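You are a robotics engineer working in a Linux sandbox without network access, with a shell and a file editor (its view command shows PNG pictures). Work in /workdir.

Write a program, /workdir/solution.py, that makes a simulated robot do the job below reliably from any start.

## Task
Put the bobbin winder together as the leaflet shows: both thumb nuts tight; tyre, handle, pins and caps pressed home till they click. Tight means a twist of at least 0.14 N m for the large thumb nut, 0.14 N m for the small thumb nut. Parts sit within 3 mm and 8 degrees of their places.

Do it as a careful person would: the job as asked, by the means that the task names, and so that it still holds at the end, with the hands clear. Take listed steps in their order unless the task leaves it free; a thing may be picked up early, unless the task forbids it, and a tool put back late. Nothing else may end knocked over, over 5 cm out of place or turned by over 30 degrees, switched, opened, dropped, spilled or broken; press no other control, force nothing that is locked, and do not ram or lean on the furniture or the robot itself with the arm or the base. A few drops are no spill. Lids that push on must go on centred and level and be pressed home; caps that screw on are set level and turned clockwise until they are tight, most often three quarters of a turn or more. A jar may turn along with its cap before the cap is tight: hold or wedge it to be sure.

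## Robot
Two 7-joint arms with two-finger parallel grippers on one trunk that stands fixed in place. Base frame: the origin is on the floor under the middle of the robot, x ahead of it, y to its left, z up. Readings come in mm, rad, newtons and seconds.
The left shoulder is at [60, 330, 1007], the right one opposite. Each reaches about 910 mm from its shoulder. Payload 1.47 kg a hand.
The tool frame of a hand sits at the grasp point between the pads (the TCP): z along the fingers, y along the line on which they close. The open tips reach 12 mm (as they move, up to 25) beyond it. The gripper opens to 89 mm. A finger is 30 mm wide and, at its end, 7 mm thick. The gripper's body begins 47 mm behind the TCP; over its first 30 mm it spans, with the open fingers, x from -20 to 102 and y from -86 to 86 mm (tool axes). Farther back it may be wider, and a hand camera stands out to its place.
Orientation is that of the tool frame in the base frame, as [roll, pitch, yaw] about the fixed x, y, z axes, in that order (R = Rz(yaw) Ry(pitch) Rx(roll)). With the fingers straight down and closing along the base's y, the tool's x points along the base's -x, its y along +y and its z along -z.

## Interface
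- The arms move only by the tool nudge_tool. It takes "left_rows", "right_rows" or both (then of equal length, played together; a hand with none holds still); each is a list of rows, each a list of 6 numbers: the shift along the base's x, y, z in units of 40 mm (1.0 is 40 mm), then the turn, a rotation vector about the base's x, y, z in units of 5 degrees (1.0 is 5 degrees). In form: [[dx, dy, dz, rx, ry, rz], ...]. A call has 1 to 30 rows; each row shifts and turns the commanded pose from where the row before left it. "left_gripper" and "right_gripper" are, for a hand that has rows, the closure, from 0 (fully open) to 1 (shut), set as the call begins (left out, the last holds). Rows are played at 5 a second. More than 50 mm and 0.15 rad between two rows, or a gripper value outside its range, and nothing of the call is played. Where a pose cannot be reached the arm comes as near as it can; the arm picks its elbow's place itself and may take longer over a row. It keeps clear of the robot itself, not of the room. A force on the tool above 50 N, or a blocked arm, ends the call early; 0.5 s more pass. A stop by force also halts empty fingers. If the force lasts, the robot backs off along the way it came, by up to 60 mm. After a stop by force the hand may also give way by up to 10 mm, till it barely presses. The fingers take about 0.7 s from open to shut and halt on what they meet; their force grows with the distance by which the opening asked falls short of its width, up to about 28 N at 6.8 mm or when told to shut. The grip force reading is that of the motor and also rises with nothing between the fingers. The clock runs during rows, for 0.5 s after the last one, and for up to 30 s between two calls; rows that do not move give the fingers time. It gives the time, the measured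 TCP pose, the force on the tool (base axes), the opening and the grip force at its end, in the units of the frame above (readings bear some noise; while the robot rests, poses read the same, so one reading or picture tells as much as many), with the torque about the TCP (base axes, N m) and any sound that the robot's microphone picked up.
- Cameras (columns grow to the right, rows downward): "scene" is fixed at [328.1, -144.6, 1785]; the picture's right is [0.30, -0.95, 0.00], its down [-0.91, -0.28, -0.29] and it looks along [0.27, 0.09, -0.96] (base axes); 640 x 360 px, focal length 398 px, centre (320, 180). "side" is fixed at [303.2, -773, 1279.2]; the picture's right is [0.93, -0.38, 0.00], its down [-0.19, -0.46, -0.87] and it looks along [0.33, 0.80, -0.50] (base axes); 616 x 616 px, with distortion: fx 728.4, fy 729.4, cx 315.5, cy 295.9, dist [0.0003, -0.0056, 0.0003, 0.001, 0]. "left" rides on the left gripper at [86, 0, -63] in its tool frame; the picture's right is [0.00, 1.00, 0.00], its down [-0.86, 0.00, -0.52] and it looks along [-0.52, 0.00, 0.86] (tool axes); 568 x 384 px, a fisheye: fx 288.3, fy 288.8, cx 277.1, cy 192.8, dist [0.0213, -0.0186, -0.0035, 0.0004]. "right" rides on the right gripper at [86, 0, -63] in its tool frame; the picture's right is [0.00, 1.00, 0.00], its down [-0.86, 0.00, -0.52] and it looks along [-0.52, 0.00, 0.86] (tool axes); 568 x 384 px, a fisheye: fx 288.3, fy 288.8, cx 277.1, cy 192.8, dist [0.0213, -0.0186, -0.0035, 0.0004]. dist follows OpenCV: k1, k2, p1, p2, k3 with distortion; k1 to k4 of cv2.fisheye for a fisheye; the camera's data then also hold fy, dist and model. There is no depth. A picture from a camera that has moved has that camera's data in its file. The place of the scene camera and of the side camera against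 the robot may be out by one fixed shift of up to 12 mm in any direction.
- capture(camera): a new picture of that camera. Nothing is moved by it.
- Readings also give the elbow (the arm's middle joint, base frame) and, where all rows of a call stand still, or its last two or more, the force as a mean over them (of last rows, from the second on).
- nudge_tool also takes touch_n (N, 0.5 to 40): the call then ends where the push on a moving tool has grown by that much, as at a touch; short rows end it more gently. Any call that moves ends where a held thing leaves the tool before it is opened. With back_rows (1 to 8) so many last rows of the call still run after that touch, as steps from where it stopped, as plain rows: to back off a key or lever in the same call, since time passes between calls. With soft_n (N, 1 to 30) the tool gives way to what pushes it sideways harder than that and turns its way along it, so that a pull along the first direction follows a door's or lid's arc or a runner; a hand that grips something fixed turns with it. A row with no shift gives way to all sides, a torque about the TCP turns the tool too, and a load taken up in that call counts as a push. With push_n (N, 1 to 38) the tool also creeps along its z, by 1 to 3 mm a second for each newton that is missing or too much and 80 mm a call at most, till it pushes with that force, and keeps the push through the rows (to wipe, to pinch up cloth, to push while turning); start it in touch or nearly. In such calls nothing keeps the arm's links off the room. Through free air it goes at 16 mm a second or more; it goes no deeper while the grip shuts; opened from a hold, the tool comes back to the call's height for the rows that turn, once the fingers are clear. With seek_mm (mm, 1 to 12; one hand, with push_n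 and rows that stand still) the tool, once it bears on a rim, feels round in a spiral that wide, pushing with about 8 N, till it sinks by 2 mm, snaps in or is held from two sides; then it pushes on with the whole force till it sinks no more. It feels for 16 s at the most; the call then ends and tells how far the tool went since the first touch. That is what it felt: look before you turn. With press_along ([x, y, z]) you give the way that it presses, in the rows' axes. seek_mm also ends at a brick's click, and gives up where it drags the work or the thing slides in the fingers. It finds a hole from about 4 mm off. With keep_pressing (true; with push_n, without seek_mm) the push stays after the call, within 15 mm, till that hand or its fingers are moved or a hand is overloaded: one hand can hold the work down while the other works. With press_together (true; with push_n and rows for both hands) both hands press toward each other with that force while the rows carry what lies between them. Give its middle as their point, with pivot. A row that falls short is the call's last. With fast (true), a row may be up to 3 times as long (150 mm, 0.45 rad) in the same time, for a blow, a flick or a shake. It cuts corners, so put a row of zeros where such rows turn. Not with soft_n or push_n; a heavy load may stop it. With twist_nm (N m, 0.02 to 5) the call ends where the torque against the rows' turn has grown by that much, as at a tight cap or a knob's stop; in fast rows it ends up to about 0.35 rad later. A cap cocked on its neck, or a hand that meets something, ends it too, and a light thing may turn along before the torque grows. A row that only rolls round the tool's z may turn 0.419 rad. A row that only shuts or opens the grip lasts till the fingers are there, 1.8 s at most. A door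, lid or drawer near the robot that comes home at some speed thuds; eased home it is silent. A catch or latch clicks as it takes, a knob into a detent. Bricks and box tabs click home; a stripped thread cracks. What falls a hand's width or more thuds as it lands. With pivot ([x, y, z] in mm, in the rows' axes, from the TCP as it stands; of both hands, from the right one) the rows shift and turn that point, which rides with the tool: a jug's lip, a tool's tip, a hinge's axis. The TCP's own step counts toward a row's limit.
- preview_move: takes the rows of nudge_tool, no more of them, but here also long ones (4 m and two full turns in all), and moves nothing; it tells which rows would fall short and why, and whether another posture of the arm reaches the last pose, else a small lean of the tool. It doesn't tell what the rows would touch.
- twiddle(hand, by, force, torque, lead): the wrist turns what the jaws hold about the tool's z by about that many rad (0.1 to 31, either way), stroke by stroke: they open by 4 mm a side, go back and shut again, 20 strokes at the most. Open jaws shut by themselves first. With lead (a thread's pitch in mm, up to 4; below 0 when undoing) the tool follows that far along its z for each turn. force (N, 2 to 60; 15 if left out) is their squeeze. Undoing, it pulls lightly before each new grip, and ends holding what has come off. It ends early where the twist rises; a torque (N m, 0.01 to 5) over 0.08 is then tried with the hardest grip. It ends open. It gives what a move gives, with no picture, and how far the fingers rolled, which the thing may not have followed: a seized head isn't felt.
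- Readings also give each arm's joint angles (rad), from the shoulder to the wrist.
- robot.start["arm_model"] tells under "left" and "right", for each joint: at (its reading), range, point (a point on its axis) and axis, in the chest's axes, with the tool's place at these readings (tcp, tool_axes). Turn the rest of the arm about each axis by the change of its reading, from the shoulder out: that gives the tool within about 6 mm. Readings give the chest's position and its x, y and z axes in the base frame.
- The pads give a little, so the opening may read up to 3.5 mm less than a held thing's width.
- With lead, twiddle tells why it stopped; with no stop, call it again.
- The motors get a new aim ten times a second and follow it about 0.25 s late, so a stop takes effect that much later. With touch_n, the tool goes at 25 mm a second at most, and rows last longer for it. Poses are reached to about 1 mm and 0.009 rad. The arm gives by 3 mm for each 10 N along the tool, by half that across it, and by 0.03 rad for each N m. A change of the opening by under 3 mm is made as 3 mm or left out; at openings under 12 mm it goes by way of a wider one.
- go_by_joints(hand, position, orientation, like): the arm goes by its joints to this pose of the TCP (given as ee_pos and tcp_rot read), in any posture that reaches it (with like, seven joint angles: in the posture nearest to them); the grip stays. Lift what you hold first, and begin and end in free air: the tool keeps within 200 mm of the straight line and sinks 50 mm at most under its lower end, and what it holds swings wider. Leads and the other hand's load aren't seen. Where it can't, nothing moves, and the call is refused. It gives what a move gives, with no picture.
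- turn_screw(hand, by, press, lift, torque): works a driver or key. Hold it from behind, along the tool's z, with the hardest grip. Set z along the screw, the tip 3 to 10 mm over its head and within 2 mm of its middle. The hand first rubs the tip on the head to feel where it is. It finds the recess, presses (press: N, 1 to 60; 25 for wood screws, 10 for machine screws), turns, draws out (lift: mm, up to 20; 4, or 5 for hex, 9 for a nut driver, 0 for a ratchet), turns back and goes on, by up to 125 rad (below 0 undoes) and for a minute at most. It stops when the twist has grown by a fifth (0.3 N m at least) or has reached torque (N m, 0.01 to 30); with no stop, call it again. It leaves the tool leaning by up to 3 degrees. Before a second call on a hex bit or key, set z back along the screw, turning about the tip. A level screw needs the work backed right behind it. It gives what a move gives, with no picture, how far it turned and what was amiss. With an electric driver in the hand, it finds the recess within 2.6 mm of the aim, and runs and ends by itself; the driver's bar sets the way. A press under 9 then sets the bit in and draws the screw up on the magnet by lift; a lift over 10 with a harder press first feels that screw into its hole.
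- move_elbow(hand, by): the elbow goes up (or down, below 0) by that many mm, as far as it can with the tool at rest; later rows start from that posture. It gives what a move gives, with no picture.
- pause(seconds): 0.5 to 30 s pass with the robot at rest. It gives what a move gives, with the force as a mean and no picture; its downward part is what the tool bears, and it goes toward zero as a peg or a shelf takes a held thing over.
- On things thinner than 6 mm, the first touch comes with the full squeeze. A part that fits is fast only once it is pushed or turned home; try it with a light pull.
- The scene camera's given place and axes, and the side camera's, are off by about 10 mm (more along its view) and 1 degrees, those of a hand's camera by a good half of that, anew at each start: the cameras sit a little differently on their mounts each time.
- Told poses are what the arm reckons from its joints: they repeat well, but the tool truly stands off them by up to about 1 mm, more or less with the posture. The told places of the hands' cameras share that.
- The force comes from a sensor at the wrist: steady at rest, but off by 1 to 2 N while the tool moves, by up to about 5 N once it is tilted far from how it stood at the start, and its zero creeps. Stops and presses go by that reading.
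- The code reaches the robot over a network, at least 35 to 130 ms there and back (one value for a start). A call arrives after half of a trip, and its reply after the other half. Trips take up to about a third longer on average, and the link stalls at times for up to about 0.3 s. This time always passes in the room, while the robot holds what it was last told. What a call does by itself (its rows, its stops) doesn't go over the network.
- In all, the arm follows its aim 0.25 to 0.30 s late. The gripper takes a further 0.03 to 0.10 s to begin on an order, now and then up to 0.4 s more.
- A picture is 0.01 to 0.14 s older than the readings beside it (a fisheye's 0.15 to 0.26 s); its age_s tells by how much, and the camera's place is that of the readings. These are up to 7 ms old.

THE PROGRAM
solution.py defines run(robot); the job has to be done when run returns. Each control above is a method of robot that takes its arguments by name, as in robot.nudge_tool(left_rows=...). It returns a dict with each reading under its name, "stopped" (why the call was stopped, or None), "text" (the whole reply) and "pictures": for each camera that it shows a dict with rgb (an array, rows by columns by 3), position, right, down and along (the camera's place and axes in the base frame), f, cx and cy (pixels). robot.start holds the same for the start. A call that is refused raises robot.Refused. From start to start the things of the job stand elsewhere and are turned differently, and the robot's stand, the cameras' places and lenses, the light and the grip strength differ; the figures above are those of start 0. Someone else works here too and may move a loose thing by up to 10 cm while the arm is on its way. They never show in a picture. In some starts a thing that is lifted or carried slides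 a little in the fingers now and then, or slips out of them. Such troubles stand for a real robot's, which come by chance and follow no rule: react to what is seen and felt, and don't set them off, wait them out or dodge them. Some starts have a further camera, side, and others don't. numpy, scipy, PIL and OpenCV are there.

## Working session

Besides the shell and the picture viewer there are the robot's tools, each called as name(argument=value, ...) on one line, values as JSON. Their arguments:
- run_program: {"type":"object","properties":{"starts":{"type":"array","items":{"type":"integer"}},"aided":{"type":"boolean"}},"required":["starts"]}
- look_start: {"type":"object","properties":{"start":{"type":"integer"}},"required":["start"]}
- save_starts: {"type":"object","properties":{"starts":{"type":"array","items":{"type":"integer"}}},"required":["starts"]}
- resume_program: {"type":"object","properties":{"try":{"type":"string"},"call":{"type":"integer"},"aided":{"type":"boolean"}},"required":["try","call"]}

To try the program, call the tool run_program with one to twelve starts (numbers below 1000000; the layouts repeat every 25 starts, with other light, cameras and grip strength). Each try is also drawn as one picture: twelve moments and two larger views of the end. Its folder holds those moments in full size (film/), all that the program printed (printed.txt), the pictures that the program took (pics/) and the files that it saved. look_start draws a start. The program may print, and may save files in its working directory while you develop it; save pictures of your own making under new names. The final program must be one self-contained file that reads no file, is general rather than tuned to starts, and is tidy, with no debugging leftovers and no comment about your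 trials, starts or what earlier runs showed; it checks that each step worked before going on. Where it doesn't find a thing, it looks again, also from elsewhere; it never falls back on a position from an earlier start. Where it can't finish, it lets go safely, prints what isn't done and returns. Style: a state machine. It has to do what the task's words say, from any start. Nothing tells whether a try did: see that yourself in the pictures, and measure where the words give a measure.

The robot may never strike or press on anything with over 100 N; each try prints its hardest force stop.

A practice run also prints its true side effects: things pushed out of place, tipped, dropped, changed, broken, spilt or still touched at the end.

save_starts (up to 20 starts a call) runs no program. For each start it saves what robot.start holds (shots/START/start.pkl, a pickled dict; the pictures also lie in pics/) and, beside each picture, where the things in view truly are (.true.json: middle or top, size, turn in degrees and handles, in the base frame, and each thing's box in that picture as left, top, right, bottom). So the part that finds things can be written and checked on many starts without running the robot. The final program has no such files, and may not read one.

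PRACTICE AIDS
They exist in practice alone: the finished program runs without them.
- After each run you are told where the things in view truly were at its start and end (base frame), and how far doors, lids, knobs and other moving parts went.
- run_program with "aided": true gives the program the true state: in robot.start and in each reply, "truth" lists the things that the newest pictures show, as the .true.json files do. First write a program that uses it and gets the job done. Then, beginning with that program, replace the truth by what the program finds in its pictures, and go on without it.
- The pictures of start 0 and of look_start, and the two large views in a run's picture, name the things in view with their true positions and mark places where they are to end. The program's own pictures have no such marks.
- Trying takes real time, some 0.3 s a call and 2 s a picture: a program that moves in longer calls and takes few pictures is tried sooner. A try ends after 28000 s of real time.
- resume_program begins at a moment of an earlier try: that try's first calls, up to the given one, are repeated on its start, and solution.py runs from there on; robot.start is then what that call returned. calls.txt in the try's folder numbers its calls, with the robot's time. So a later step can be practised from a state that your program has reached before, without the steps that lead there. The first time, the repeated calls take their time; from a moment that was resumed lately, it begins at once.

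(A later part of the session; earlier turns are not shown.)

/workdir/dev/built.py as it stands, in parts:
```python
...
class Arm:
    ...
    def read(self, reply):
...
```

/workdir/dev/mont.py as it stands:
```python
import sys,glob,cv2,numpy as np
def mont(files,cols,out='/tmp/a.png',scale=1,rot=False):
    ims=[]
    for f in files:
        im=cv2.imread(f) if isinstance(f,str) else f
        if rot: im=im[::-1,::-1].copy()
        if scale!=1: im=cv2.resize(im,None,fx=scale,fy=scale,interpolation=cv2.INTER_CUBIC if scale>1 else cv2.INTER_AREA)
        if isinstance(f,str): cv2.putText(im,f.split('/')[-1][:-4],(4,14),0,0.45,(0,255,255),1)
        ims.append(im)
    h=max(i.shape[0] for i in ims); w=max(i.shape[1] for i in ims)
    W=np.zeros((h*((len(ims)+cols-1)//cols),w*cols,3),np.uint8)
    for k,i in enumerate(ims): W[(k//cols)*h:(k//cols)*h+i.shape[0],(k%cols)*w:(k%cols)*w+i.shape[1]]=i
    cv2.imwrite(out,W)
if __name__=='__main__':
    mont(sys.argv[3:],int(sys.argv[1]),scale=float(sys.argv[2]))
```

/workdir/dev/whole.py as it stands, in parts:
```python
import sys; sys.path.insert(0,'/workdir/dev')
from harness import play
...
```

run_program(starts=[12,18,20,21,22])

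```text
start 12: the program ran to its end; ended at 1812 s after 1297 calls; force stops 1, the hardest at 50 N; side effects: none; picture: runs/046_start12/film.png
truly, at the start (base frame, mm): brass spacer middle [612.0, -349.0, 745.0], turned 123.0 degrees; brass spacer middle [522.0, -122.0, 745.0], turned -19.0 degrees; bobbin spindle middle [530.0, 31.0, 761.0], turned 166.0 degrees; brass bobbin middle [534.0, -249.0, 746.0], turned -135.0 degrees; drive wheel middle [762.0, -235.0, 761.0], turned -90.0 degrees; tension disc middle [602.0, 280.0, 758.0], turned -90.0 degrees; tension disc middle [602.0, 340.0, 758.0], turned -90.0 degrees; tension spring middle [632.0, 99.0, 746.0], turned -52.0 degrees; felt pad middle [677.0, 295.0, 758.0], turned -90.0 degrees; cotton spool middle [772.0, 365.0, 769.0], turned -90.0 degrees; rubber tyre middle [671.0, -292.0, 752.0], turned 17.0 degrees; bobbin cap middle [672.0, -160.0, 755.0], turned -90.0 degrees; large thumb nut middle [869.0, -210.0, 747.0], turned 53.0 degrees; crank handle middle [732.0, -56.0, 754.0], turned 136.0 degrees; small thumb nut middle [650.0, 539.0, 746.0], turned -40.0 degrees; spool pin middle [526.0, 284.0, 748.0], turned -164.0 degrees
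truly, at the end (base frame, mm): brass spacer middle [737.0, 30.0, 761.0], turned 152.0 degrees; brass spacer middle [736.0, 91.0, 761.0], turned -4.0 degrees; bobbin spindle middle [737.0, 91.0, 787.0], turned 175.0 degrees; brass bobbin middle [737.0, 91.0, 793.0], turned -95.0 degrees; drive wheel middle [737.0, 31.0, 779.0], turned -92.0 degrees; tension disc middle [704.0, 148.0, 773.0], turned 113.0 degrees; tension disc middle [705.0, 148.0, 768.0], turned -157.0 degrees; tension spring middle [704.0, 148.0, 782.0], turned -121.0 degrees; felt pad middle [766.0, 182.0, 780.0], turned -104.0 degrees; cotton spool middle [766.0, 182.0, 803.0], turned -97.0 degrees; rubber tyre middle [737.0, 91.0, 773.0], turned 33.0 degrees; bobbin cap middle [737.0, 91.0, 808.0], turned -98.0 degrees; large thumb nut middle [737.0, 30.0, 798.0], turned 86.0 degrees; crank handle middle [735.0, -2.0, 796.0], turned -111.0 degrees; small thumb nut middle [705.0, 148.0, 794.0], turned -124.0 degrees; spool pin middle [766.0, 183.0, 795.0], turned 90.0 degrees

start 18: the program ran to its end; ended at 2669 s after 1986 calls; force stops 0; side effects: none; picture: runs/046_start18/film.png
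truly, at the start (base frame, mm): brass spacer middle [638.0, 5.0, 745.0], turned -85.0 degrees; brass spacer middle [836.0, -40.0, 745.0], turned -99.0 degrees; bobbin spindle middle [536.0, -421.0, 761.0], turned 120.0 degrees; brass bobbin middle [586.0, -444.0, 746.0], turned 78.0 degrees; drive wheel middle [725.0, -385.0, 761.0], turned 51.0 degrees; tension disc middle [602.0, 180.0, 758.0], turned -90.0 degrees; tension disc middle [602.0, 240.0, 758.0], turned -90.0 degrees; tension spring middle [697.0, 448.0, 746.0], turned 6.0 degrees; felt pad middle [677.0, 195.0, 758.0], turned -90.0 degrees; cotton spool middle [772.0, 265.0, 769.0], turned -90.0 degrees; rubber tyre middle [514.0, -339.0, 744.0], turned 15.0 degrees; bobbin cap middle [672.0, -260.0, 755.0], turned -90.0 degrees; large thumb nut middle [534.0, -273.0, 747.0], turned -8.0 degrees; crank handle middle [556.0, -128.0, 748.0], turned 130.0 degrees; small thumb nut middle [586.0, -1.0, 746.0], turned -175.0 degrees; spool pin middle [532.0, 298.0, 748.0], turned 138.0 degrees
truly, at the end (base frame, mm): brass spacer middle [737.0, -70.0, 761.0], turned -93.0 degrees; brass spacer middle [737.0, -9.0, 761.0], turned -130.0 degrees; bobbin spindle middle [736.0, -9.0, 787.0], turned 172.0 degrees; brass bobbin middle [737.0, -9.0, 793.0], turned 118.0 degrees; drive wheel middle [737.0, -69.0, 779.0], turned -90.0 degrees; tension disc middle [705.0, 48.0, 773.0], turned -99.0 degrees; tension disc middle [705.0, 49.0, 768.0], turned -112.0 degrees; tension spring middle [704.0, 48.0, 782.0], turned -18.0 degrees; felt pad middle [767.0, 82.0, 780.0], turned -97.0 degrees; cotton spool middle [767.0, 83.0, 803.0], turned -112.0 degrees; rubber tyre middle [736.0, -9.0, 773.0], turned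 40.0 degrees; bobbin cap middle [736.0, -9.0, 808.0], turned -117.0 degrees; large thumb nut middle [737.0, -70.0, 798.0], turned 4.0 degrees; crank handle middle [737.0, -102.0, 796.0], turned 11.0 degrees; small thumb nut middle [705.0, 48.0, 794.0], turned -177.0 degrees; spool pin middle [766.0, 83.0, 795.0], turned 90.0 degrees

start 20: the program ran to its end; ended at 2508 s after 1763 calls; force stops 1, the hardest at 50 N; side effects: none; picture: runs/046_start20/film.png
truly, at the start (base frame, mm): brass spacer middle [601.0, -75.0, 745.0], turned -67.0 degrees; brass spacer middle [633.0, 16.0, 745.0], turned -153.0 degrees; bobbin spindle middle [570.0, -459.0, 761.0], turned 60.0 degrees; brass bobbin middle [598.0, -411.0, 754.0], turned -105.0 degrees; drive wheel middle [768.0, -343.0, 761.0], turned -90.0 degrees; tension disc middle [602.0, 180.0, 758.0], turned -90.0 degrees; tension disc middle [602.0, 240.0, 758.0], turned -90.0 degrees; tension spring middle [536.0, -48.0, 746.0], turned -117.0 degrees; felt pad middle [677.0, 195.0, 758.0], turned -90.0 degrees; cotton spool middle [772.0, 265.0, 769.0], turned -90.0 degrees; rubber tyre middle [755.0, -511.0, 744.0], turned -116.0 degrees; bobbin cap middle [677.0, -269.0, 755.0], turned -90.0 degrees; large thumb nut middle [634.0, -312.0, 755.0], turned 123.0 degrees; crank handle middle [509.0, -330.0, 748.0], turned 169.0 degrees; small thumb nut middle [703.0, 151.0, 754.0], turned 129.0 degrees; spool pin middle [852.0, 240.0, 748.0], turned 148.0 degrees
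truly, at the end (base frame, mm): brass spacer middle [737.0, -9.0, 761.0], turned -75.0 degrees; brass spacer middle [737.0, -69.0, 761.0], turned -166.0 degrees; bobbin spindle middle [736.0, -9.0, 787.0], turned 105.0 degrees; brass bobbin middle [597.0, -411.0, 754.0], turned -105.0 degrees; drive wheel middle [737.0, -69.0, 779.0], turned -89.0 degrees; tension disc middle [705.0, 48.0, 773.0], turned -99.0 degrees; tension disc middle [704.0, 48.0, 768.0], turned -112.0 degrees; tension spring middle [704.0, 48.0, 782.0], turned -128.0 degrees; felt pad middle [677.0, 195.0, 758.0], turned -90.0 degrees; cotton spool middle [772.0, 265.0, 769.0], turned -90.0 degrees; rubber tyre middle [736.0, -9.0, 773.0], turned -85.0 degrees; bobbin cap middle [677.0, -269.0, 755.0], turned -90.0 degrees; large thumb nut middle [737.0, -70.0, 798.0], turned 154.0 degrees; crank handle middle [737.0, -102.0, 796.0], turned -91.0 degrees; small thumb nut middle [705.0, 48.0, 794.0], turned 5.0 degrees; spool pin middle [767.0, 82.0, 796.0], turned 120.0 degrees

start 21: the program ran to its end; ended at 2023 s after 1400 calls; force stops 0; side effects: none; picture: runs/046_start21/film.png
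truly, at the start (base frame, mm): brass spacer middle [648.0, -29.0, 745.0], turned 114.0 degrees; brass spacer middle [623.0, -108.0, 753.0], turned -75.0 degrees; bobbin spindle middle [565.0, -10.0, 761.0], turned -18.0 degrees; brass bobbin middle [807.0, -332.0, 746.0], turned -83.0 degrees; drive wheel middle [864.0, -201.0, 757.0], turned 140.0 degrees; tension disc middle [615.0, 265.0, 758.0], turned -83.0 degrees; tension disc middle [607.0, 325.0, 758.0], turned -83.0 degrees; tension spring middle [632.0, 16.0, 746.0], turned -143.0 degrees; felt pad middle [687.0, 290.0, 758.0], turned -83.0 degrees; cotton spool middle [772.0, 371.0, 769.0], turned -83.0 degrees; rubber tyre middle [721.0, -116.0, 752.0], turned 83.0 degrees; bobbin cap middle [672.0, -160.0, 755.0], turned -90.0 degrees; large thumb nut middle [630.0, -348.0, 747.0], turned 161.0 degrees; crank handle middle [523.0, 115.0, 748.0], turned 68.0 degrees; small thumb nut middle [607.0, 104.0, 746.0], turned -168.0 degrees; spool pin middle [707.0, 239.0, 751.0], turned -44.0 degrees
truly, at the end (base frame, mm): brass spacer middle [737.0, 90.0, 761.0], turned 116.0 degrees; brass spacer middle [737.0, 30.0, 761.0], turned -59.0 degrees; bobbin spindle middle [737.0, 91.0, 787.0], turned -12.0 degrees; brass bobbin middle [737.0, 91.0, 793.0], turned -52.0 degrees; drive wheel middle [737.0, 31.0, 779.0], turned -92.0 degrees; tension disc middle [705.0, 148.0, 768.0], turned -127.0 degrees; tension disc middle [705.0, 148.0, 773.0], turned -97.0 degrees; tension spring middle [705.0, 149.0, 782.0], turned -127.0 degrees; felt pad middle [767.0, 182.0, 780.0], turned -98.0 degrees; cotton spool middle [766.0, 182.0, 804.0], turned -97.0 degrees; rubber tyre middle [737.0, 91.0, 773.0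], turned 118.0 degrees; bobbin cap middle [737.0, 91.0, 808.0], turned -75.0 degrees; large thumb nut middle [737.0, 30.0, 798.0], turned -161.0 degrees; crank handle middle [736.0, -2.0, 796.0], turned 178.0 degrees; small thumb nut middle [705.0, 148.0, 794.0], turned -97.0 degrees; spool pin middle [766.0, 182.0, 795.0], turned 98.0 degrees

start 22: the program ran to its end; ended at 3147 s after 2342 calls; force stops 0; side effects: none; picture: runs/046_start22/film.png
truly, at the start (base frame, mm): brass spacer middle [487.0, -329.0, 745.0], turned -117.0 degrees; brass spacer middle [587.0, -132.0, 745.0], turned 148.0 degrees; bobbin spindle middle [537.0, -139.0, 761.0], turned -155.0 degrees; brass bobbin middle [469.0, -475.0, 746.0], turned 156.0 degrees; drive wheel middle [678.0, -490.0, 757.0], turned 156.0 degrees; tension disc middle [552.0, 130.0, 758.0], turned -90.0 degrees; tension disc middle [552.0, 190.0, 758.0], turned -90.0 degrees; tension spring middle [574.0, -18.0, 746.0], turned 147.0 degrees; felt pad middle [627.0, 145.0, 758.0], turned -90.0 degrees; cotton spool middle [722.0, 215.0, 769.0], turned -90.0 degrees; rubber tyre middle [549.0, -490.0, 744.0], turned 175.0 degrees; bobbin cap middle [622.0, -310.0, 755.0], turned -90.0 degrees; large thumb nut middle [695.0, -207.0, 751.0], turned 163.0 degrees; crank handle middle [464.0, -268.0, 748.0], turned -155.0 degrees; small thumb nut middle [813.0, 225.0, 746.0], turned -12.0 degrees; spool pin middle [587.0, 373.0, 748.0], turned 173.0 degrees
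truly, at the end (base frame, mm): brass spacer middle [687.0, -59.0, 761.0], turned -109.0 degrees; brass spacer middle [686.0, -120.0, 761.0], turned -154.0 degrees; bobbin spindle middle [637.0, -62.0, 765.0], turned 129.0 degrees; brass bobbin middle [668.0, -68.0, 767.0], turned -35.0 degrees; drive wheel middle [687.0, -120.0, 779.0], turned -89.0 degrees; tension disc middle [655.0, -2.0, 773.0], turned 105.0 degrees; tension disc middle [654.0, -1.0, 768.0], turned -135.0 degrees; tension spring middle [655.0, -1.0, 782.0], turned -173.0 degrees; felt pad middle [716.0, 32.0, 780.0], turned -95.0 degrees; cotton spool middle [717.0, 32.0, 804.0], turned -97.0 degrees; rubber tyre middle [647.0, -52.0, 770.0], turned 3.0 degrees; bobbin cap middle [681.0, -68.0, 781.0], turned -62.0 degrees; large thumb nut middle [687.0, -120.0, 798.0], turned -94.0 degrees; crank handle middle [688.0, -153.0, 796.0], turned -180.0 degrees; small thumb nut middle [655.0, -2.0, 794.0], turned -38.0 degrees; spool pin middle [717.0, 32.0, 795.0], turned -158.0 degrees
```

```bash
cd /workdir; grep -nE "Setback|Not done|put together|REFUSED|Traceback|passed its limit" runs/046_start*/out.txt | cut -c6-200 | uniq -f1 -c | head -70; cat dev/log.py dev/sb.py
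```

```text
      1 046_start12/out.txt:45:    #177 foot [-0.4  0.9  1.7] F [0.1 0.1 0.7] w 19.9 {'touch_n': 4} , the hardest at 50 N stopped in row 9 (left hand): the force on the tool passed its limit at 50 N (the
      1 046_start12/out.txt:1323:The bobbin winder is put together.
      1 046_start18/out.txt:83:Setback in PICK: the bobbin spindle slipped out of the fingers
      1 046_start18/out.txt:209:Setback in PICK: the large thumb nut slipped out of the fingers
      1 046_start18/out.txt:575:Setback in PICK: the thread guide slipped out of the fingers
      1 046_start18/out.txt:782:The bobbin winder is put together.
      1 046_start20/out.txt:145:Setback in PICK: the drive wheel slipped out of the fingers
      1 046_start20/out.txt:467:    #1063 foot [31.2 91.3 -0.2] F [ 2.8 -1.4  1.3] w 21.1  heard: snap , the hardest at 50 N stopped in row 2 (left hand): the force on the tool passed its limit at 50 N (
     15 046_start20/out.txt:493:Setback in PLAN: there is no way to grip the thread guide
      1 046_start20/out.txt:1098:Not done: the thread guide is not fitted; the felt pad is not fitted; the brass bobbin is not fitted; the cotton spool is not fitted; the bobbin cap is not fitted; the sp
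      1 046_start21/out.txt:409:Setback in PICK: the fingers did not get hold of the spool pin
      1 046_start21/out.txt:658:The bobbin winder is put together.
      1 046_start22/out.txt:82:Setback in FIT: the bobbin spindle slipped out of the fingers
      2 046_start22/out.txt:487:    REFUSED go_by_joints it found no way there; nothing moved
      1 046_start22/out.txt:741:Not done: the bobbin cap is not fitted; the spool cap is not fitted.
import sys,glob,re
# usage: log.py RUN[:start] from to [level]
r=sys.argv[1].split(':'); f=glob.glob('/workdir/runs/%03d_start%s/out.txt'%(int(r[0]),r[1] if len(r)>1 else '*'))[0]
a,b=(int(sys.argv[2]),int(sys.argv[3])) if len(sys.argv)>3 else (0,99999); lv=int(sys.argv[4]) if len(sys.argv)>4 else 1
n=0
for l in open(f):
    l=re.sub(r"stops so far: \d+ ?","",l).rstrip()
    if re.fullmatch(r"    #\d+ (pause|go_by_joints)",l): continue
    m=re.search(r'#(\d+)',l)
    if m: n=int(m.group(1))
    if not a<=n<=b: continue
    if l.startswith('    #'):
        F=re.search(r'F \[(.*?)\]',l); F=[abs(float(x)) for x in F.group(1).split()] if F else [9]
        if lv==0 and 'heard' not in l and 'left the' not in l: continue
        if lv==1 and max(F)<3.5 and 'heard' not in l and 'stopped' not in l: continue
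    if lv==0 and (l.startswith(('   find','   base','   twist','PLAN','PICK','FIT','VERIFY'))): continue
    l=re.sub(r' +',' ',l).replace("{'touch_n': ","t").replace("{'twist_nm': ","tw").replace('}','').replace('[ ','[').replace(' ]',']')
    l=re.sub(r'stopped in row \d+ \(\w+ hand\): ','',l); l=re.sub(r'(\.\d\d)\d+',r'\1',l); l=re.sub(r' cpu=\d+','',l)
    print(l[:170])
import sys,glob,re
# usage: sb.py RUN[:start] [before] [after] : context of each setback
r=sys.argv[1].split(':'); B=int(sys.argv[2]) if len(sys.argv)>2 else 7; A=int(sys.argv[3]) if len(sys.argv)>3 else 4
for f in sorted(glob.glob('/workdir/runs/%03d_start%s/out.txt'%(int(r[0]),r[1] if len(r)>1 else '*'))):
    L=[l.rstrip() for l in open(f) if not l.startswith(('   find','PLAN'))]; print('=====',f.split('/')[-2],L[-2][:150],L[-1]); last=-1
    for i,l in enumerate(L):
        if l.startswith(('Setback','Traceback')):
            print('--')
            for j in range(max(i-B,last+1),min(i+A+1,len(L))):
                l=re.sub(r' +',' ',L[j]).replace("{'touch_n': ","t").replace("{'twist_nm': ","tw").replace('}','').replace('[ ','[').replace(' ]',']')
                l=re.sub(r'stopped in row \d+ \(\w+ hand\): ','',l); l=re.sub(r'(\.\d\d)\d+',r'\1',l); l=re.sub(r' cpu=\d+','',l); print(l[:160]); last=j
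```

```bash
cd /workdir && sed -i 's/ex=re.sub(r.stops so far: \\d+ ?.,.., *ex)/ex=re.sub(r"stops so far: \\d+(, the hardest at \\d+ N)? ?","",ex)/' dev/harness.py; grep -n "stops so far" dev/harness.py | cut -c1-120; sed -i 's/l=re.sub(r"stops so far: \\d+ ?","",l).rstrip()/l=re.sub(r"stops so far: \\d+ ?|, the hardest at \\d+ N","",l).rstrip()/' dev/log.py; grep -n "^[A-Z]* #" runs/046_start22/out.txt | grep -E "bobbin cap" | head -3; python dev/log.py 46:22 1480 1800 1 | head -120
```

```text
37:            ex=re.sub(r"stops so far: \d+(, the hardest at \d+ N)? ?","",ex); ex=ex.replace('the force on the tool ch
703:INSPECT #1745 bobbin cap t=2474 cpu=191
705:PLAN #1757 bobbin cap t=2491 cpu=192
706:PICK #1757 bobbin cap t=2491 cpu=192
INSPECT #1480 thread guide t=2140
 seen thread guide [555.9 -60.4 747.9] moved [0.3 -0.2 0.7] tilt 89 hd -150 m 0.47 c 0.66 thread_guide:31
PLAN #1491 thread guide t=2156
PICK #1491 thread guide t=2156
 carry 7.0 grip 2.8 [r l59 to1 y-0 top o22 c3.3] [r l30 to21 y0 low o22 c0.9]
 hover [0.27 0.21 -0.03] 0.53 45
FIT #1501 thread guide t=2171
 base 57 [686.64 -60.05 756.15] -0.04
 held [-0.02 0.13 0.43] 0.1 m 0.38 slid [0.58 0.7 0.42] 0.2 m 0.40
 #1512 foot [40.3 40.2 8.] F [-1.6 -0.8 5.5] w 13.6 t6
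 #1513 foot [40.5 40.3 7.7] F [0.9 0.4 1.9] w 13.6 t4 TOUCH
 #1515 foot [40.5 40.3 7.5] F [-1.4 -0.3 8.1] w 13.6
 #1516 foot [40.4 40. 5.5] F [0.2 0.1 10.3] w 13.6
 #1517 foot [40.4 40. 5.2] F [0.8 0.4 13.2] w 13.6
 #1518 foot [40.3 40.1 4.6] F [1.5 0.9 15.6] w 13.6
 #1519 foot [40.5 40.7 3.2] F [-0.1 0.3 18.7] w 13.6
 #1520 foot [40.2 39.9 0.3] F [2.2 1.2 18.4] w 13.6
 #1521 foot [39.7 39.2 -3.5] F [0.6 0.3 20.1] w 13.6 heard: snap
VERIFY #1524 thread guide t=2199
 base 74 [686.04 -60.01 756.15] 0.01
 on post [(-0.7, 0, 0.42, 0.74), (-0.7, 0, 0.42, 0.74)]
Fitted: thread guide
INSPECT #1534 felt pad t=2210
 seen felt pad [626.6 144.7 758.] moved [-0.1 -0.7 1.5] tilt 0 hd 18 m 0.42 c 0.61 felt_pad:25
PLAN #1547 felt pad t=2225
PICK #1547 felt pad t=2225
 carry 0.4 grip 0.3 [l l10 to3 y0 top o42 c0.1] [l l10 to2 y0 top o42 c0.1]
 hover [0.75 -0.16 -0.] 0.44 26
FIT #1557 felt pad t=2240
 base 65 [686.38 -59.92 756.15] -0.06
 held [-0.32 0.3 -0.31] 1.1 m 0.41 slid [-2.05 0.64 -2.73] 0.5 m 0.52
 #1568 foot [30. 91.3 21.8] F [1.1 -0.1 0.2] w 32.5 t4 TOUCH
VERIFY #1570 felt pad t=2259
 base 54 [686.35 -59.96 756.15] -0.05
 on post [(-0.2, 0, 0.46, 0.61), (-0.2, 0, 0.46, 0.61)]
 tip [1.04 -0.79 0.08] 0.43
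Fitted: felt pad
INSPECT #1581 brass bobbin t=2270
 seen brass bobbin [469.1 -476.1 746.4] moved [-0. -0.1 0.3] tilt 0 hd 109 m 0.65 c 0.53 brass_bobbin:54
PLAN #1594 brass bobbin t=2288
PICK #1594 brass bobbin t=2288
 carry 0.4 grip 0.4 [r l0 to-51 y0 top o28 c0.0] [r l0 to-23 y0 top o28 c0.0]
 hover [0.28 -0.17 0.08] 0.70 59
FIT #1605 brass bobbin t=2305
 base 72 [686.12 -59.77 756.15] 0.02
 held [-0.31 0.22 -0.18] 0.2 m 0.60 slid [-1.89 0.02 -1.66] 0.0 m 0.66
VERIFY #1617 brass bobbin t=2323
 base 71 [686.83 -59.89 756.15] -0.05
 on post [(1.3, 0, 0.1, 0.08), (19.5, 0, 0.19, 0.18)]
SURVEY #1627 brass bobbin t=2333
 find cotton spool [722. 214. 770.] tilt 0 cotton_spool:65
 find spool cap [627. 214. 753.] tilt 0 spool_cap:47
 find bobbin cap [622. -311. 756.] tilt 0 bobbin_cap:41
INSPECT #1705 brass bobbin t=2411
Fitted: brass bobbin
INSPECT #1705 cotton spool t=2411
 seen cotton spool [721.9 214.4 769.7] moved [0.2 0.2 0.1] tilt 0 hd 110 m 0.58 c 0.66 cotton_spool:73
PLAN #1712 cotton spool t=2430
PICK #1712 cotton spool t=2430
 carry 0.2 grip 0.0 [l l10 to-5 y0 top o36 c0.1] [l l10 to2 y0 top o36 c0.1]
 hover [-0.12 0.34 0.12] 0.52 57
FIT #1724 cotton spool t=2446
 base 64 [686.69 -59.79 756.15] -0.07
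 held [0.45 -0.13 -0.08] 0.5 m 0.57 slid [0.35 -0.11 -0.22] 0.5 m 0.57
 #1734 foot [30. 91.3 26.1] F [0.8 -1.1 0.5] w 26.9 t4 TOUCH
VERIFY #1736 cotton spool t=2465
 base 59 [686.55 -59.87 756.15] -0.05
 on post [(-0.0, 0, 0.58, 0.71), (-0.0, 0, 0.58, 0.71)]
 tip [1.15 1.4 -0.11] 0.26
 felt [(1.1, 0.45, 15, 0.34), (9.6, 0.19, -5, 0.11)]
Fitted: cotton spool
INSPECT #1745 bobbin cap t=2474
 seen bobbin cap [621.9 -310.1 755.7] moved [-0.3 0.5 0.2] tilt 0 hd 49 m 0.60 c 0.61 bobbin_cap:34
PLAN #1757 bobbin cap t=2491
PICK #1757 bobbin cap t=2491
 carry 0.5 grip 0.5 [r l0 to-133 y0 low o24 c0.0] [r l0 to-23 y0 top o24 c0.0]
 hover [0.01 -0.12 -0.02] 0.65 36
FIT #1767 bobbin cap t=2506
 base 73 [686.29 -59.84 756.15] 0.04
 held [0.08 -0.08 -0.12] 0.1 m 0.54 slid [-1.66 -0.2 -1.77] 0.1 m 0.61
VERIFY #1778 bobbin cap t=2522
 base 74 [686.62 -59.67 756.15] -0.04
 on post [(0.7, 0, 0.07, 0.09), (9.6, 0, 0.12, 0.02)]
SURVEY #1787 bobbin cap t=2531
 find spool cap [627. 214. 753.] tilt 0 spool_cap:48
```

```bash
cd /workdir && python dev/log.py 46:22 240 520 1 | head -70; cat > dev/vs.py <<'E'
import sys,glob,cv2,numpy as np; sys.path.insert(0,'/workdir/dev')
from mont import mont
# usage: vs.py COLS SCALE RUN:START n n n ...   (hand views nearest to these calls, turned upright)
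ims=[]
for a in sys.argv[3:]:
    if ':' in a: r,k=a.split(':'); fs=sorted(glob.glob('/workdir/runs/%03d_start%s/v/*.png'%(int(r),k))); continue
    f=min(fs,key=lambda s:abs(int(s[-8:-4])-int(a))); im=cv2.imread(f); s=float(sys.argv[2]); im=cv2.resize(im,None,fx=s,fy=s,interpolation=cv2.INTER_AREA)
    cv2.putText(im,k+' #'+f[-8:-4],(4,14),0,0.5,(0,255,255),1); ims.append(im)
mont(ims,int(sys.argv[1]))
E
grep -E "^VERIFY" runs/046_start22/out.txt | cut -d' ' -f2-4 | tr '\n' ';'
```

```text
INSPECT #240 bobbin spindle t=316
 seen bobbin spindle [536.1 -139.2 762.3] moved [-0.6 0.3 0.6] tilt 0 hd 112 m 0.39 c 0.74 bobbin_spindle:23
PLAN #248 bobbin spindle t=326
PICK #248 bobbin spindle t=326
 carry 0.1 grip 0.1 [r l0 to-90 y-0 low o28 c0.0] [r l0 to-23 y0 top o28 c0.0]
 hover [0.45 0.46 -0.03] 0.52 51
FIT #259 bobbin spindle t=343
 #260 go_by_joints stopped (right hand): the held thing left the tool
Setback in FIT: the bobbin spindle slipped out of the fingers
RECOVER #260 bobbin spindle t=345
INSPECT #263 bobbin spindle t=350
SURVEY #263 bobbin spindle t=350
 find drive wheel [678. -491. 756.] tilt 7 drive_wheel:102
 find rubber tyre [549. -492. 745.] tilt 0 rubber_tyre:81 tension_spring:7
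 find cotton spool [722. 215. 770.] tilt 0 cotton_spool:65
 find spool pin [587. 373. 748.] tilt 99 spool_pin:59
 find brass bobbin [469. -476. 746.] tilt 0 brass_bobbin:52 small_thumb_nut:25
 find spool cap [627. 215. 753.] tilt 0 spool_cap:43 tension_disc:28 large_thumb_nut:18
 find tension disc [552. 190. 759.] tilt 0 tension_disc:42 large_thumb_nut:15 spool_cap:10
 find tension disc [552. 130. 759.] tilt 0 tension_disc:38 large_thumb_nut:16 spool_cap:13
 find felt pad [627. 145. 757.] tilt 0 felt_pad:38
 find bobbin cap [622. -311. 756.] tilt 0 bobbin_cap:38
 find thread guide [766. 181. 755.] tilt 90 thread_guide:35 tension_spring:6
 find crank handle [464. -270. 748.] tilt 89 crank_handle:34
 find large thumb nut [695. -208. 750.] tilt 39 large_thumb_nut:29 spool_cap:21 tension_disc:12 tension_spring:7
 find small thumb nut [813. 224. 747.] tilt 0 small_thumb_nut:25 brass_bobbin:16
 find bobbin spindle [520. -114. 749.] tilt 95 bobbin_spindle:20
 find tension spring [574. -19. 746.] tilt 0 tension_spring:13
INSPECT #342 bobbin spindle t=429
 seen bobbin spindle [519.4 -114.2 750.5] moved [-0.2 -0.4 1.2] tilt 96 hd 165 m 0.43 c 0.81 bobbin_spindle:30
PLAN #351 bobbin spindle t=467
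PICK #351 bobbin spindle t=467
 carry 6.9 grip 2.6 [l l61 to30 y-0 top o28 c3.3] [l l35 to94 y0 low o28 c1.1]
 hover [0.37 0.19 0.] 0.44 29
SET_DOWN #363 bobbin spindle t=487
 #368 foot [-132.1 -23.9 -15.3] F [0.6 -0.1 0.8] w 19.9 t2.5 TOUCH
INSPECT #370 bobbin spindle t=500
 seen bobbin spindle [555.7 -84. 761.9] moved [0.6 0.3 0.2] tilt 0 hd 51 m 0.45 c 0.71 bobbin_spindle:39 tension_disc:13 large_thumb_nut:5
PLAN #379 bobbin spindle t=511
PICK #379 bobbin spindle t=511
 carry 0.1 grip 0.1 [r l0 to-155 y-0 low o28 c0.0] [r l0 to-23 y0 top o28 c0.0]
 hover [-0.29 0.51 0.02] 0.51 49
FIT #390 bobbin spindle t=526
 base 110 [686.47 -59.85 756.15] 0.02
 held [0.26 0.09 0.] 0.5 m 0.45 slid [0.19 0.09 -0.04] 0.5 m 0.45
 #399 foot [0.5 1.1 10.1] F [1.9 -0.8 1.1] w 19.9 t4 TOUCH
VERIFY #401 bobbin spindle t=541
 base 90 [686.88 -59.77 756.15] -0.04
 on post [(0.3, 1, 0.44, 0.89), (0.3, 1, 0.44, 0.89)]
Fitted: bobbin spindle
INSPECT #410 rubber tyre t=552
 seen rubber tyre [548.6 -491.3 744.8] moved [-0.1 0.4 0.3] tilt 0 hd -110 m 0.70 c 0.56 rubber_tyre:82 tension_spring:5
PLAN #421 rubber tyre t=567
PICK #421 rubber tyre t=567
 carry 0.9 grip 0.9 [r l0 to88 y-0 top o38 c0.0] [r l0 to-23 y0 top o38 c0.0]
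 hover [0.33 0.58 -0.08] 0.74 91
FIT #431 rubber tyre t=582
 base 110 [686.56 -60.08 756.15] 0.03
 held [0.12 0.03 -0.36] 0.8 m 0.45 slid [-1.59 -0.27 -2.23] 0.1 m 0.53
 #440 foot [0.8 0.8 13.1] F [0.5 0.3 1.5] w 28.3 t4 TOUCH
 #442 foot [0.8 1.1 12.9] F [-0.8 -1. 8.2] w 28.3
 #443 foot [0.8 1.1 12.9] F [0.5 0.2 11.8] w 28.3
 #444 foot [0.8 1. 12.8] F [0.5 0. 16.1] w 28.3
 #445 foot [0.7 1.1 12.7] F [0.3 -0.3 20.3] w 28.3
 #446 foot [0.6 0.8 11.5] F [1.4 0. 23.3] w 28.3 heard: snap
VERIFY #449 rubber tyre t=606
 base 86 [686.97 -60.04 756.15] -0.05
 on post [(-0.6, 1, 0.34, 0.46), (-0.6, 1, 0.34, 0.46)]
Fitted: rubber tyre
INSPECT #459 drive wheel t=618
#182 spacer t=248;#228 spacer t=304;#401 bobbin spindle;#449 rubber tyre;#511 drive wheel;#532 drive wheel;#705 large thumb;#787 crank handle;#831 tension disc;#884 tension disc;#949 tension spring;#1099 small thumb;#1258 spool pin;#1444 spool pin;#1524 thread guide;#1570 felt pad;#1617 brass bobbin;#1736 cotton spool;#1778 bobbin cap;
```

```bash
cd /workdir && python dev/log.py 46:22 1110 1480 1 | grep -v "^ find" | head -120; python dev/vs.py 3 0.75 46:22 1108 1267 1453 1507 1530 1612
```

```text
PLAN #1115 spool pin t=1642
PICK #1115 spool pin t=1642
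 carry 7.3 grip 1.4 [l l59 to51 y-0 top o30 c3.2] [l l40 to-52 y0 low o30 c2.6]
 hover [0.36 1.14 0.03] 0.58 59
FIT #1125 spool pin t=1656
 REFUSED go_by_joints it found no way there; nothing moved
 REFUSED go_by_joints it found no way there; nothing moved
 base 46 [691.9 -66.94 756.15] 1.02
 held [-0.84 -0.09 0.83] 0.5 m 0.50 slid [-0.85 -0.02 0.8] 0.6 m 0.50
 #1136 foot [30.4 92.2 11.9] F [0.1 -0.7 0.4] w 21.3 t4 TOUCH
 #1138 foot [30.4 91.8 11.9] F [0.2 -0.7 6.5] w 21.3
 #1142 foot [32.6 92. 11.8] F [0.1 -0.6 0.] w 21.3 t4 TOUCH
 #1144 foot [32.8 91.9 11.8] F [0.3 -0.2 6.2] w 21.3
 #1145 foot [32.8 91.9 11.8] F [-0.6 -0.7 7.7] w 21.3
 #1149 foot [31.6 92.6 11.8] F [-0.3 -0.7 0.1] w 21.3 t4 TOUCH
 #1151 foot [31.3 92.9 11.8] F [-2.1 0.4 7.4] w 21.3
 #1155 foot [28.8 93.3 12.] F [-0.1 -0.7 0.4] w 21.3 t4 TOUCH
 #1157 foot [29. 93.2 12.] F [-2.7 0.6 7.8] w 21.3
 #1161 foot [29.4 91.8 11.8] F [0.2 -0.9 0.2] w 21.3 t4 TOUCH
 #1163 foot [29.6 91.7 11.9] F [-0.2 -0.6 6.9] w 21.3
 #1167 foot [30.1 91. 12.] F [-0.2 -0.4 0.2] w 21.3 t4 TOUCH
 #1169 foot [30.2 90.9 12.] F [0.3 -0.8 6.7] w 21.3
 #1173 foot [31.1 90.7 12.] F [-0.1 -0.8 0.5] w 21.3 t4 TOUCH
 #1175 foot [30.7 90.8 12.] F [-2.3 0.2 7.5] w 21.3
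 base 44 [691.9 -66.94 756.15] 1.02
 held [0.19 -0.01 -0.32] 0.3 m 0.52 slid [0.2 -0.07 -0.31] 0.3 m 0.52
 #1183 foot [30.6 91.9 11.5] F [-0.3 -0.8 0.4] w 21.3 t4 TOUCH
 #1185 foot [30.7 91.9 11.5] F [0.3 -1. 6.5] w 21.3
 #1189 foot [33.5 91.9 11.3] F [0.1 -1. 0.2] w 21.3 t4 TOUCH
 #1191 foot [33.6 91.9 11.3] F [-0.4 -0.3 6.8] w 21.3
 #1195 foot [32.5 93. 11.6] F [0.3 -0.6 0.7] w 21.3 t4 TOUCH
 #1197 foot [32.6 92.9 11.6] F [-0.4 -1.1 6.6] w 21.3
 #1201 foot [31. 94.3 11.5] F [0.1 -0.9 0.7] w 21.3 t4 TOUCH
 #1203 foot [31.2 94.3 11.5] F [-0.2 -0.8 6.9] w 21.3
 #1207 foot [30. 94.4 11.3] F [0.3 -0.6 0.3] w 21.3 t4 TOUCH
 #1209 foot [30.6 94.4 11.4] F [0.9 -0.9 6.1] w 21.3
 #1210 foot [30.6 94.4 11.3] F [-1.4 -0.1 8.8] w 21.3
 #1214 foot [29.3 93.8 11.5] F [0.3 -0.8 0.3] w 21.3 t4 TOUCH
 #1216 foot [29.4 93.7 11.5] F [0.2 -0.8 6.4] w 21.3
 #1217 foot [29.4 93.7 11.5] F [-0.8 -0.9 8.1] w 21.3
 #1221 foot [28.9 93.5 11.4] F [0.5 -1.1 0.3] w 21.3 t4 TOUCH
 #1223 foot [28.7 93. 11.4] F [-1.9 0.3 7.7] w 21.3
 #1227 foot [27.4 91.3 11.3] F [0.4 -0.8 0.5] w 21.3 t4 TOUCH
 #1229 foot [27.4 91.3 11.3] F [0.6 -0.2 7.2] w 21.3
 #1233 foot [28.5 90.1 11.7] F [-0.1 -1.2 0.9] w 21.3 t4 TOUCH
 #1235 foot [28.5 90.1 11.6] F [0.6 -0.5 6.7] w 21.3
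 #1239 foot [28.8 89.5 11.4] F [0.4 -0.8 0.5] w 21.3 t4 TOUCH
 #1241 foot [29.6 89.2 11.6] F [0.1 -1. 6.6] w 21.3
 #1247 foot [30.4 87.8 1.1] F [-0.4 -2.2 0.8] w 21.3 t4 TOUCH
 #1248 foot [30.4 87.8 1.] F [-4.8 -0.2 4.7] w 21.3
 #1250 foot [30.5 87.7 1.1] F [-1. -1.3 7.1] w 21.3
 #1251 foot [30.5 87.8 1.] F [0.3 -2.5 10.2] w 21.3
 #1252 foot [30.5 87.9 0.9] F [-3.3 0.1 16.] w 21.3
 #1253 foot [30.5 87.8 0.9] F [-0.7 -1.3 15.1] w 21.3
 #1254 foot [30.4 87.8 1.] F [0.6 -1.1 18.7] w 21.3
 #1255 foot [30.4 87.8 1.] F [-3.5 0.5 24.4] w 21.3
VERIFY #1258 spool pin t=1833
 base 70 [686.32 -60.04 756.15] -0.06
 on post [(0.4, 1, 0.13, 0.75), (0.4, 1, 0.13, 0.75)]
SURVEY #1266 spool pin t=1843
INSPECT #1344 spool pin t=1923
 seen spool pin [703.7 -18.9 763.4] moved [0.1 0.8 -1.] tilt 100 hd -98 m 0.46 c 0.87 spool_pin:11
INSPECT #1356 spool pin t=1966
 nothing at spool pin [632. -25. 764.]
INSPECT #1365 spool pin t=1977
 seen spool pin [844.5 -4.5 753.1] moved [-3.1 6.3 9.1] tilt 90 hd -98 m 0.34 c 0.77 spool_pin:10
INSPECT #1375 spool pin t=1990
 seen spool pin [703.6 -19.1 763.4] moved [-0.1 -0.3 -0.] tilt 100 hd -99 m 0.45 c 0.87 spool_pin:10
PLAN #1386 spool pin t=2001
PICK #1386 spool pin t=2001
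 carry 4.1 grip 1.7 [l l20 to-72 y-0 low o30 c1.9] [l l21 to-84 y-0 low o30 c0.5]
 hover [1.03 -0.67 0.01] 0.37 14
SET_DOWN #1397 spool pin t=2020
 #1402 foot [-113.6 33.7 -2.2] F [0.6 -0.8 -0.1] w 21.3 t2.5 TOUCH
INSPECT #1404 spool pin t=2031
 seen spool pin [552.1 -59.7 748.3] moved [-0.9 0.2 -0.1] tilt 99 hd -121 m 0.51 c 0.77 spool_pin:50
PLAN #1412 spool pin t=2044
PICK #1412 spool pin t=2044
 carry 6.8 grip 1.3 [l l44 to97 y0 low o30 c1.6] [l l55 to-60 y0 top o30 c3.9]
 hover [-0.19 -0.71 -0.11] 0.44 29
FIT #1421 spool pin t=2059
 base 65 [686.32 -59.9 756.15] -0.04
 held [-0.31 -0.1 0.91] 0.6 m 0.53 slid [-0.27 -0.27 0.48] 0.6 m 0.53
 #1430 foot [30.1 91.8 10.] F [1.2 -1.8 -2.3] w 21.3 t4 TOUCH
 #1436 foot [29.3 92.2 7.8] F [0.4 -1.6 -0.1] w 21.3 t4 TOUCH
 #1438 foot [29.7 91.9 7.1] F [-1.3 -0.6 6.8] w 21.3
 #1439 foot [29.9 92. 6.4] F [0.5 -1.2 10.2] w 21.3
 #1440 foot [29.7 92. 4.4] F [1.7 -1.9 12.1] w 21.3
 #1441 foot [29.5 92.2 1.9] F [3.5 -2.8 12.8] w 21.3 heard: snap
VERIFY #1444 spool pin t=2086
 base 51 [686.36 -59.85 756.15] -0.05
 on post [(-0.4, 2, 0.4, 0.82), (-0.4, 2, 0.4, 0.82)]
 tip [-0.47 -1.69 -0.23] 0.37
Fitted: spool pin
INSPECT #1453 thread guide t=2097
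 seen thread guide [765.9 181.4 754.9] moved [0. -0.1 -0.2] tilt 90 hd 47 m 0.42 c 0.66 thread_guide:27
PLAN #1463 thread guide t=2109
PICK #1463 thread guide t=2109
 carry 2.8 grip 1.4 [l l10 to59 y0 top o22 c1.4] [l l10 to-112 y0 top o22 c0.1]
 hover [0.13 0.59 -0.03] 0.51 41
SET_DOWN #1474 thread guide t=2128
 #1478 foot [-110.1 11.3 -9.4] F [0.9 -1.2 0.2] w 13.6 t2.5 TOUCH
INSPECT #1480 thread guide t=2140
 seen thread guide [555.9 -60.4 747.9] moved [0.3 -0.2 0.7] tilt 89 hd -150 m 0.47 c 0.66 thread_guide:31
```

View /tmp/a.png

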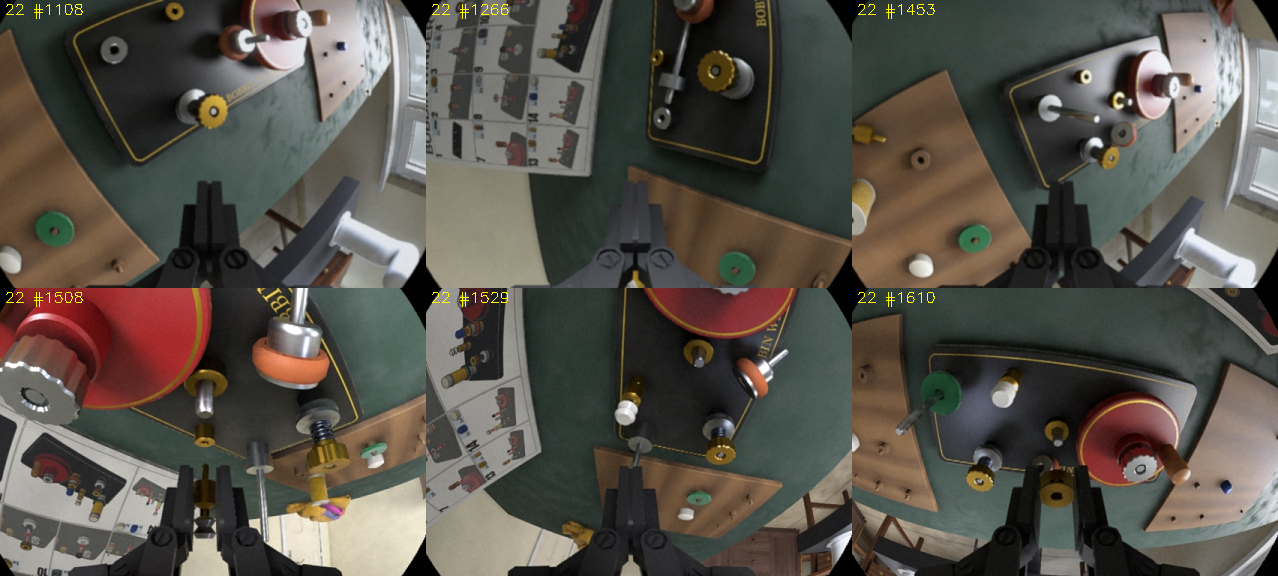

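```bash
cd /workdir && cat > dev/t30.py <<'E'
import sys,glob,re
for f in sorted(glob.glob('/workdir/runs/0[2-9][0-9]_start*/out.txt')):
    if int(f.split('/')[-2][:3]) not in map(int,sys.argv[1:]): continue
    L=open(f).read().split('\n'); 
    for i,l in enumerate(L):
        m=re.match(r'FIT #(\d+) (spool pin|thread guide)',l)
        if not m: continue
        c=[x for x in L[max(i-12,0):i] if x.startswith('  carry')]
        j=i+1
        while j<len(L) and not re.match(r'[A-Z_]+ #',L[j]): j+=1
        B=L[i+1:j]; base=[x.split()[1] for x in B if x.startswith('   base')]
        n=int(re.search(r'#(\d+)',L[j]).group(1))-int(m.group(1))
        print(f.split('/')[-2].replace('_start',':'),m.group(2)[-3:],re.sub(r' (y-?0|o\d+)','',c[-1][8:]) if c else '','R'*sum('REFUSED' in x for x in B),'b',','.join(base),'n',n,'SNAP' if any('snap' in x for x in B) else '',' '.join(x[12:40] for x in B if 'Setback' in x))
E
python dev/t30.py 29 38 46 | sort -k2,2 -s; grep -c REFUSED runs/0{24,26,29,38,46}_*/out.txt | grep -v ':0'; grep -l "base has been moved" runs/*/out.txt
```

```text
029:25 ide 9.2 grip 3.3 [l l50 to-159 top c3.5] [l l40 to62 low c2.4]  b 39 n 20 SNAP 
029:26 ide 7.1 grip 2.8 [r l60 to-0 top c3.3] [r l30 to26 low c0.9]  b 47 n 28 SNAP 
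029:27 ide 8.2 grip 3.0 [r l55 to28 top c3.1] [r l35 to-35 low c2.1]  b 33 n 24 SNAP 
029:28 ide 8.1 grip 3.3 [l l48 to83 top c2.5] [l l40 to62 low c2.4]  b 35 n 25 SNAP 
029:29 ide 9.3 grip 4.9 [l l45 to-1 top c1.7] [l l45 to16 low c2.8]  b 42 n 26  
029:30 ide 7.9 grip 2.5 [l l50 to-36 top c2.8] [l l40 to8 low c2.6]  b 47 n 23 SNAP 
029:31 ide 8.2 grip 3.3 [l l49 to93 top c2.5] [l l40 to16 low c2.4]  b 60 n 29 SNAP 
029:32 ide 8.5 grip 3.3 [l l50 to-76 top c2.8] [l l40 to16 low c2.4]  b 64 n 25  
029:33 ide 8.1 grip 3.3 [r l47 to-21 top c2.4] [r l40 to-48 low c2.4]  b 72 n 29 SNAP 
029:34 ide 7.3 grip 2.8 [l l61 to-30 top c3.7] [l l30 to62 low c0.8]  b 58 n 33 SNAP 
029:35 ide 7.2 grip 2.5 [r l48 to1 top c2.2] [r l40 to-39 low c2.4]  b 71 n 23 SNAP 
029:36 ide 7.9 grip 3.9 [l l55 to-57 top c2.9] [l l35 to62 low c1.1] R b 42 n 23 SNAP 
038:50 ide 8.5 grip 2.5 [l l50 to-159 top c3.5] [l l40 to62 low c2.4]  b 39 n 22 SNAP 
038:51 ide 7.7 grip 2.8 [r l42 to-1 low c2.1] [r l45 to19 top c2.8]  b 49 n 30 SNAP 
038:52 ide 8.2 grip 3.0 [r l55 to28 top c3.1] [r l35 to-35 low c2.1]  b 44 n 20 SNAP 
038:53 ide 8.3 grip 3.3 [l l49 to84 top c2.6] [l l40 to62 low c2.4]  b 31 n 25 SNAP 
038:54 ide 9.3 grip 4.9 [l l45 to-1 top c1.7] [l l45 to16 low c2.8]  b 34 n 19 SNAP 
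038:55 ide 8.3 grip 3.0 [l l53 to-36 top c3.1] [l l35 to16 low c2.2]  b 65 n 21 SNAP 
038:56 ide 8.1 grip 3.0 [r l55 to26 top c3.1] [r l35 to-35 low c2.1]  b 65 n 25 SNAP 
038:57 ide 8.5 grip 3.3 [l l50 to-77 top c2.8] [l l40 to16 low c2.4]  b 63 n 22 SNAP 
038:59 ide 7.8 grip 3.5 [l l60 to-30 top c3.5] [l l30 to62 low c0.8]  b 52 n 21 SNAP 
038:60 ide 7.6 grip 3.5 [r l58 to3 top c3.1] [r l30 to22 low c0.9]  b 55 n 28 SNAP 
038:61 ide 7.9 grip 2.5 [l l50 to-57 top c2.9] [l l40 to54 low c2.4] R b 31 n 37 SNAP 
046:12 ide 8.1 grip 3.5 [l l60 to-67 top c3.7] [l l30 to62 low c0.8]  b 57 n 23 SNAP 
046:18 ide 7.7 grip 2.5 [l l50 to57 top c2.6] [l l40 to8 low c2.6]  b 50 n 51 SNAP 
046:21 ide 7.5 grip 2.5 [l l50 to-68 top c2.6] [l l40 to54 low c2.4]  b 31 n 20 SNAP 
046:22 ide 7.0 grip 2.8 [r l59 to1 top c3.3] [r l30 to21 low c0.9]  b 57 n 23 SNAP 
029:25 pin 8.5 grip 4.2 [l l59 to-19 top c2.9] [l l40 to-72 low c1.4]  b 44 n 22 SNAP 
029:26 pin 6.7 grip 1.2 [l l54 to85 top c2.9] [l l45 to-57 low c2.6]  b 36 n 28 SNAP 
029:27 pin 6.7 grip 1.2 [l l52 to116 top c2.9] [l l45 to-64 low c2.6]  b 32 n 20 SNAP 
029:28 pin 7.1 grip 1.4 [l l59 to92 top c3.1] [l l40 to-72 low c2.6]  b 36 n 23  
029:29 pin 6.8 grip 1.2 [l l54 to113 top c3.0] [l l45 to-57 low c2.6]  b 38 n 25 SNAP 
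029:30 pin 7.9 grip 2.5 [l l53 to54 top c2.8] [l l45 to-57 low c2.6]  b 33 n 20 SNAP 
029:31 pin 6.0 grip 1.2 [l l45 to44 top c2.2] [l l45 to-49 low c2.6]  b 32 n 35 SNAP 
029:32 pin 7.1 grip 1.2 [l l57 to-102 top c3.3] [l l45 to-64 low c2.6]  b 34 n 28 SNAP 
029:33 pin 6.2 grip 1.1 [l l61 to4 top c3.2] [l l35 to-59 low c1.9]  b 40 n 29 SNAP 
029:34 pin 6.6 grip 1.2 [l l54 to-8 top c2.8] [l l45 to-57 low c2.6]  b 36 n 29 SNAP 
029:35 pin 6.6 grip 1.2 [l l54 to6 top c2.8] [l l45 to-53 low c2.6]  b 41 n 24 SNAP 
029:36 pin 7.0 grip 1.2 [l l61 to26 top c3.2] [l l45 to-65 low c2.6]  b 32 n 24 SNAP 
038:50 pin 8.5 grip 2.4 [l l59 to-18 top c3.9] [l l40 to-72 low c2.2]  b 45 n 25 SNAP 
038:51 pin 6.7 grip 1.2 [l l54 to88 top c2.9] [l l45 to-57 low c2.6]  b 44,45,39 n 97  
038:51 pin 6.5 grip 1.2 [l l54 to-1 top c2.7] [l l45 to-57 low c2.6]  b 39 n 30 SNAP 
038:52 pin 6.9 grip 1.2 [l l54 to117 top c3.1] [l l45 to-64 low c2.6]  b 28 n 26 SNAP 
038:53 pin 7.0 grip 1.4 [l l59 to82 top c3.0] [l l40 to-72 low c2.6]  b 45 n 22 SNAP 
038:54 pin 6.8 grip 1.2 [l l54 to113 top c3.0] [l l45 to-57 low c2.6]  b 29 n 19 SNAP 
038:55 pin 7.0 grip 1.4 [l l58 to53 top c2.9] [l l40 to-49 low c2.6]  b 34 n 36 SNAP 
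038:56 pin 6.0 grip 1.2 [l l45 to44 top c2.2] [l l45 to-49 low c2.6]  b  n 1  IT: the spool pin slipped ou
038:56 pin 7.9 grip 1.8 [l l50 to41 y7 top c3.5] [l l40 to-65 low c2.6]  b 35 n 36 SNAP 
038:57 pin 7.6 grip 1.8 [l l49 to-103 low c2.0] [l l55 to-65 top c3.8]  b 60 n 18 SNAP 
038:58 pin 6.6 grip 1.2 [l l54 to4 top c2.7] [l l45 to-60 low c2.6]  b 33 n 22 SNAP 
038:59 pin 6.6 grip 1.2 [l l54 to-5 top c2.8] [l l45 to-57 low c2.6]  b 35 n 20 SNAP 
038:60 pin 8.4 grip 1.4 [r l59 to55 top c3.3] [r l40 to-12 low c3.7] RRR b 45 n 31 SNAP 
038:61 pin 7.2 grip 1.2 [l l62 to20 y7 top c3.4] [l l45 to-65 low c2.6]  b 36 n 29 SNAP 
046:12 pin 7.0 grip 1.4 [l l57 to-40 top c2.9] [l l40 to-65 low c2.6]  b 40 n 20 SNAP 
046:18 pin 6.7 grip 1.3 [l l43 to-101 low c1.6] [l l55 to-57 top c3.9]  b 64 n 21 SNAP 
046:20 pin 6.5 grip 1.1 [l l61 to-0 top c3.5] [l l35 to-26 low c1.9]  b 63 n 48 SNAP 
046:21 pin 8.0 grip 1.6 [l l59 to-11 top c3.5] [l l40 to-26 low c2.8]  b 72 n 23 SNAP 
046:22 pin 7.3 grip 1.4 [l l59 to51 top c3.2] [l l40 to-52 low c2.6] RR b 46,44 n 133  
046:22 pin 6.8 grip 1.3 [l l44 to97 low c1.6] [l l55 to-60 top c3.9]  b 65 n 23 SNAP 
runs/026_start11/out.txt:1
runs/026_start6/out.txt:8
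runs/026_start8/out.txt:1
runs/026_start9/out.txt:3
runs/029_start36/out.txt:1
runs/038_start50/out.txt:2
runs/038_start60/out.txt:3
runs/038_start61/out.txt:1
runs/046_start22/out.txt:2
```

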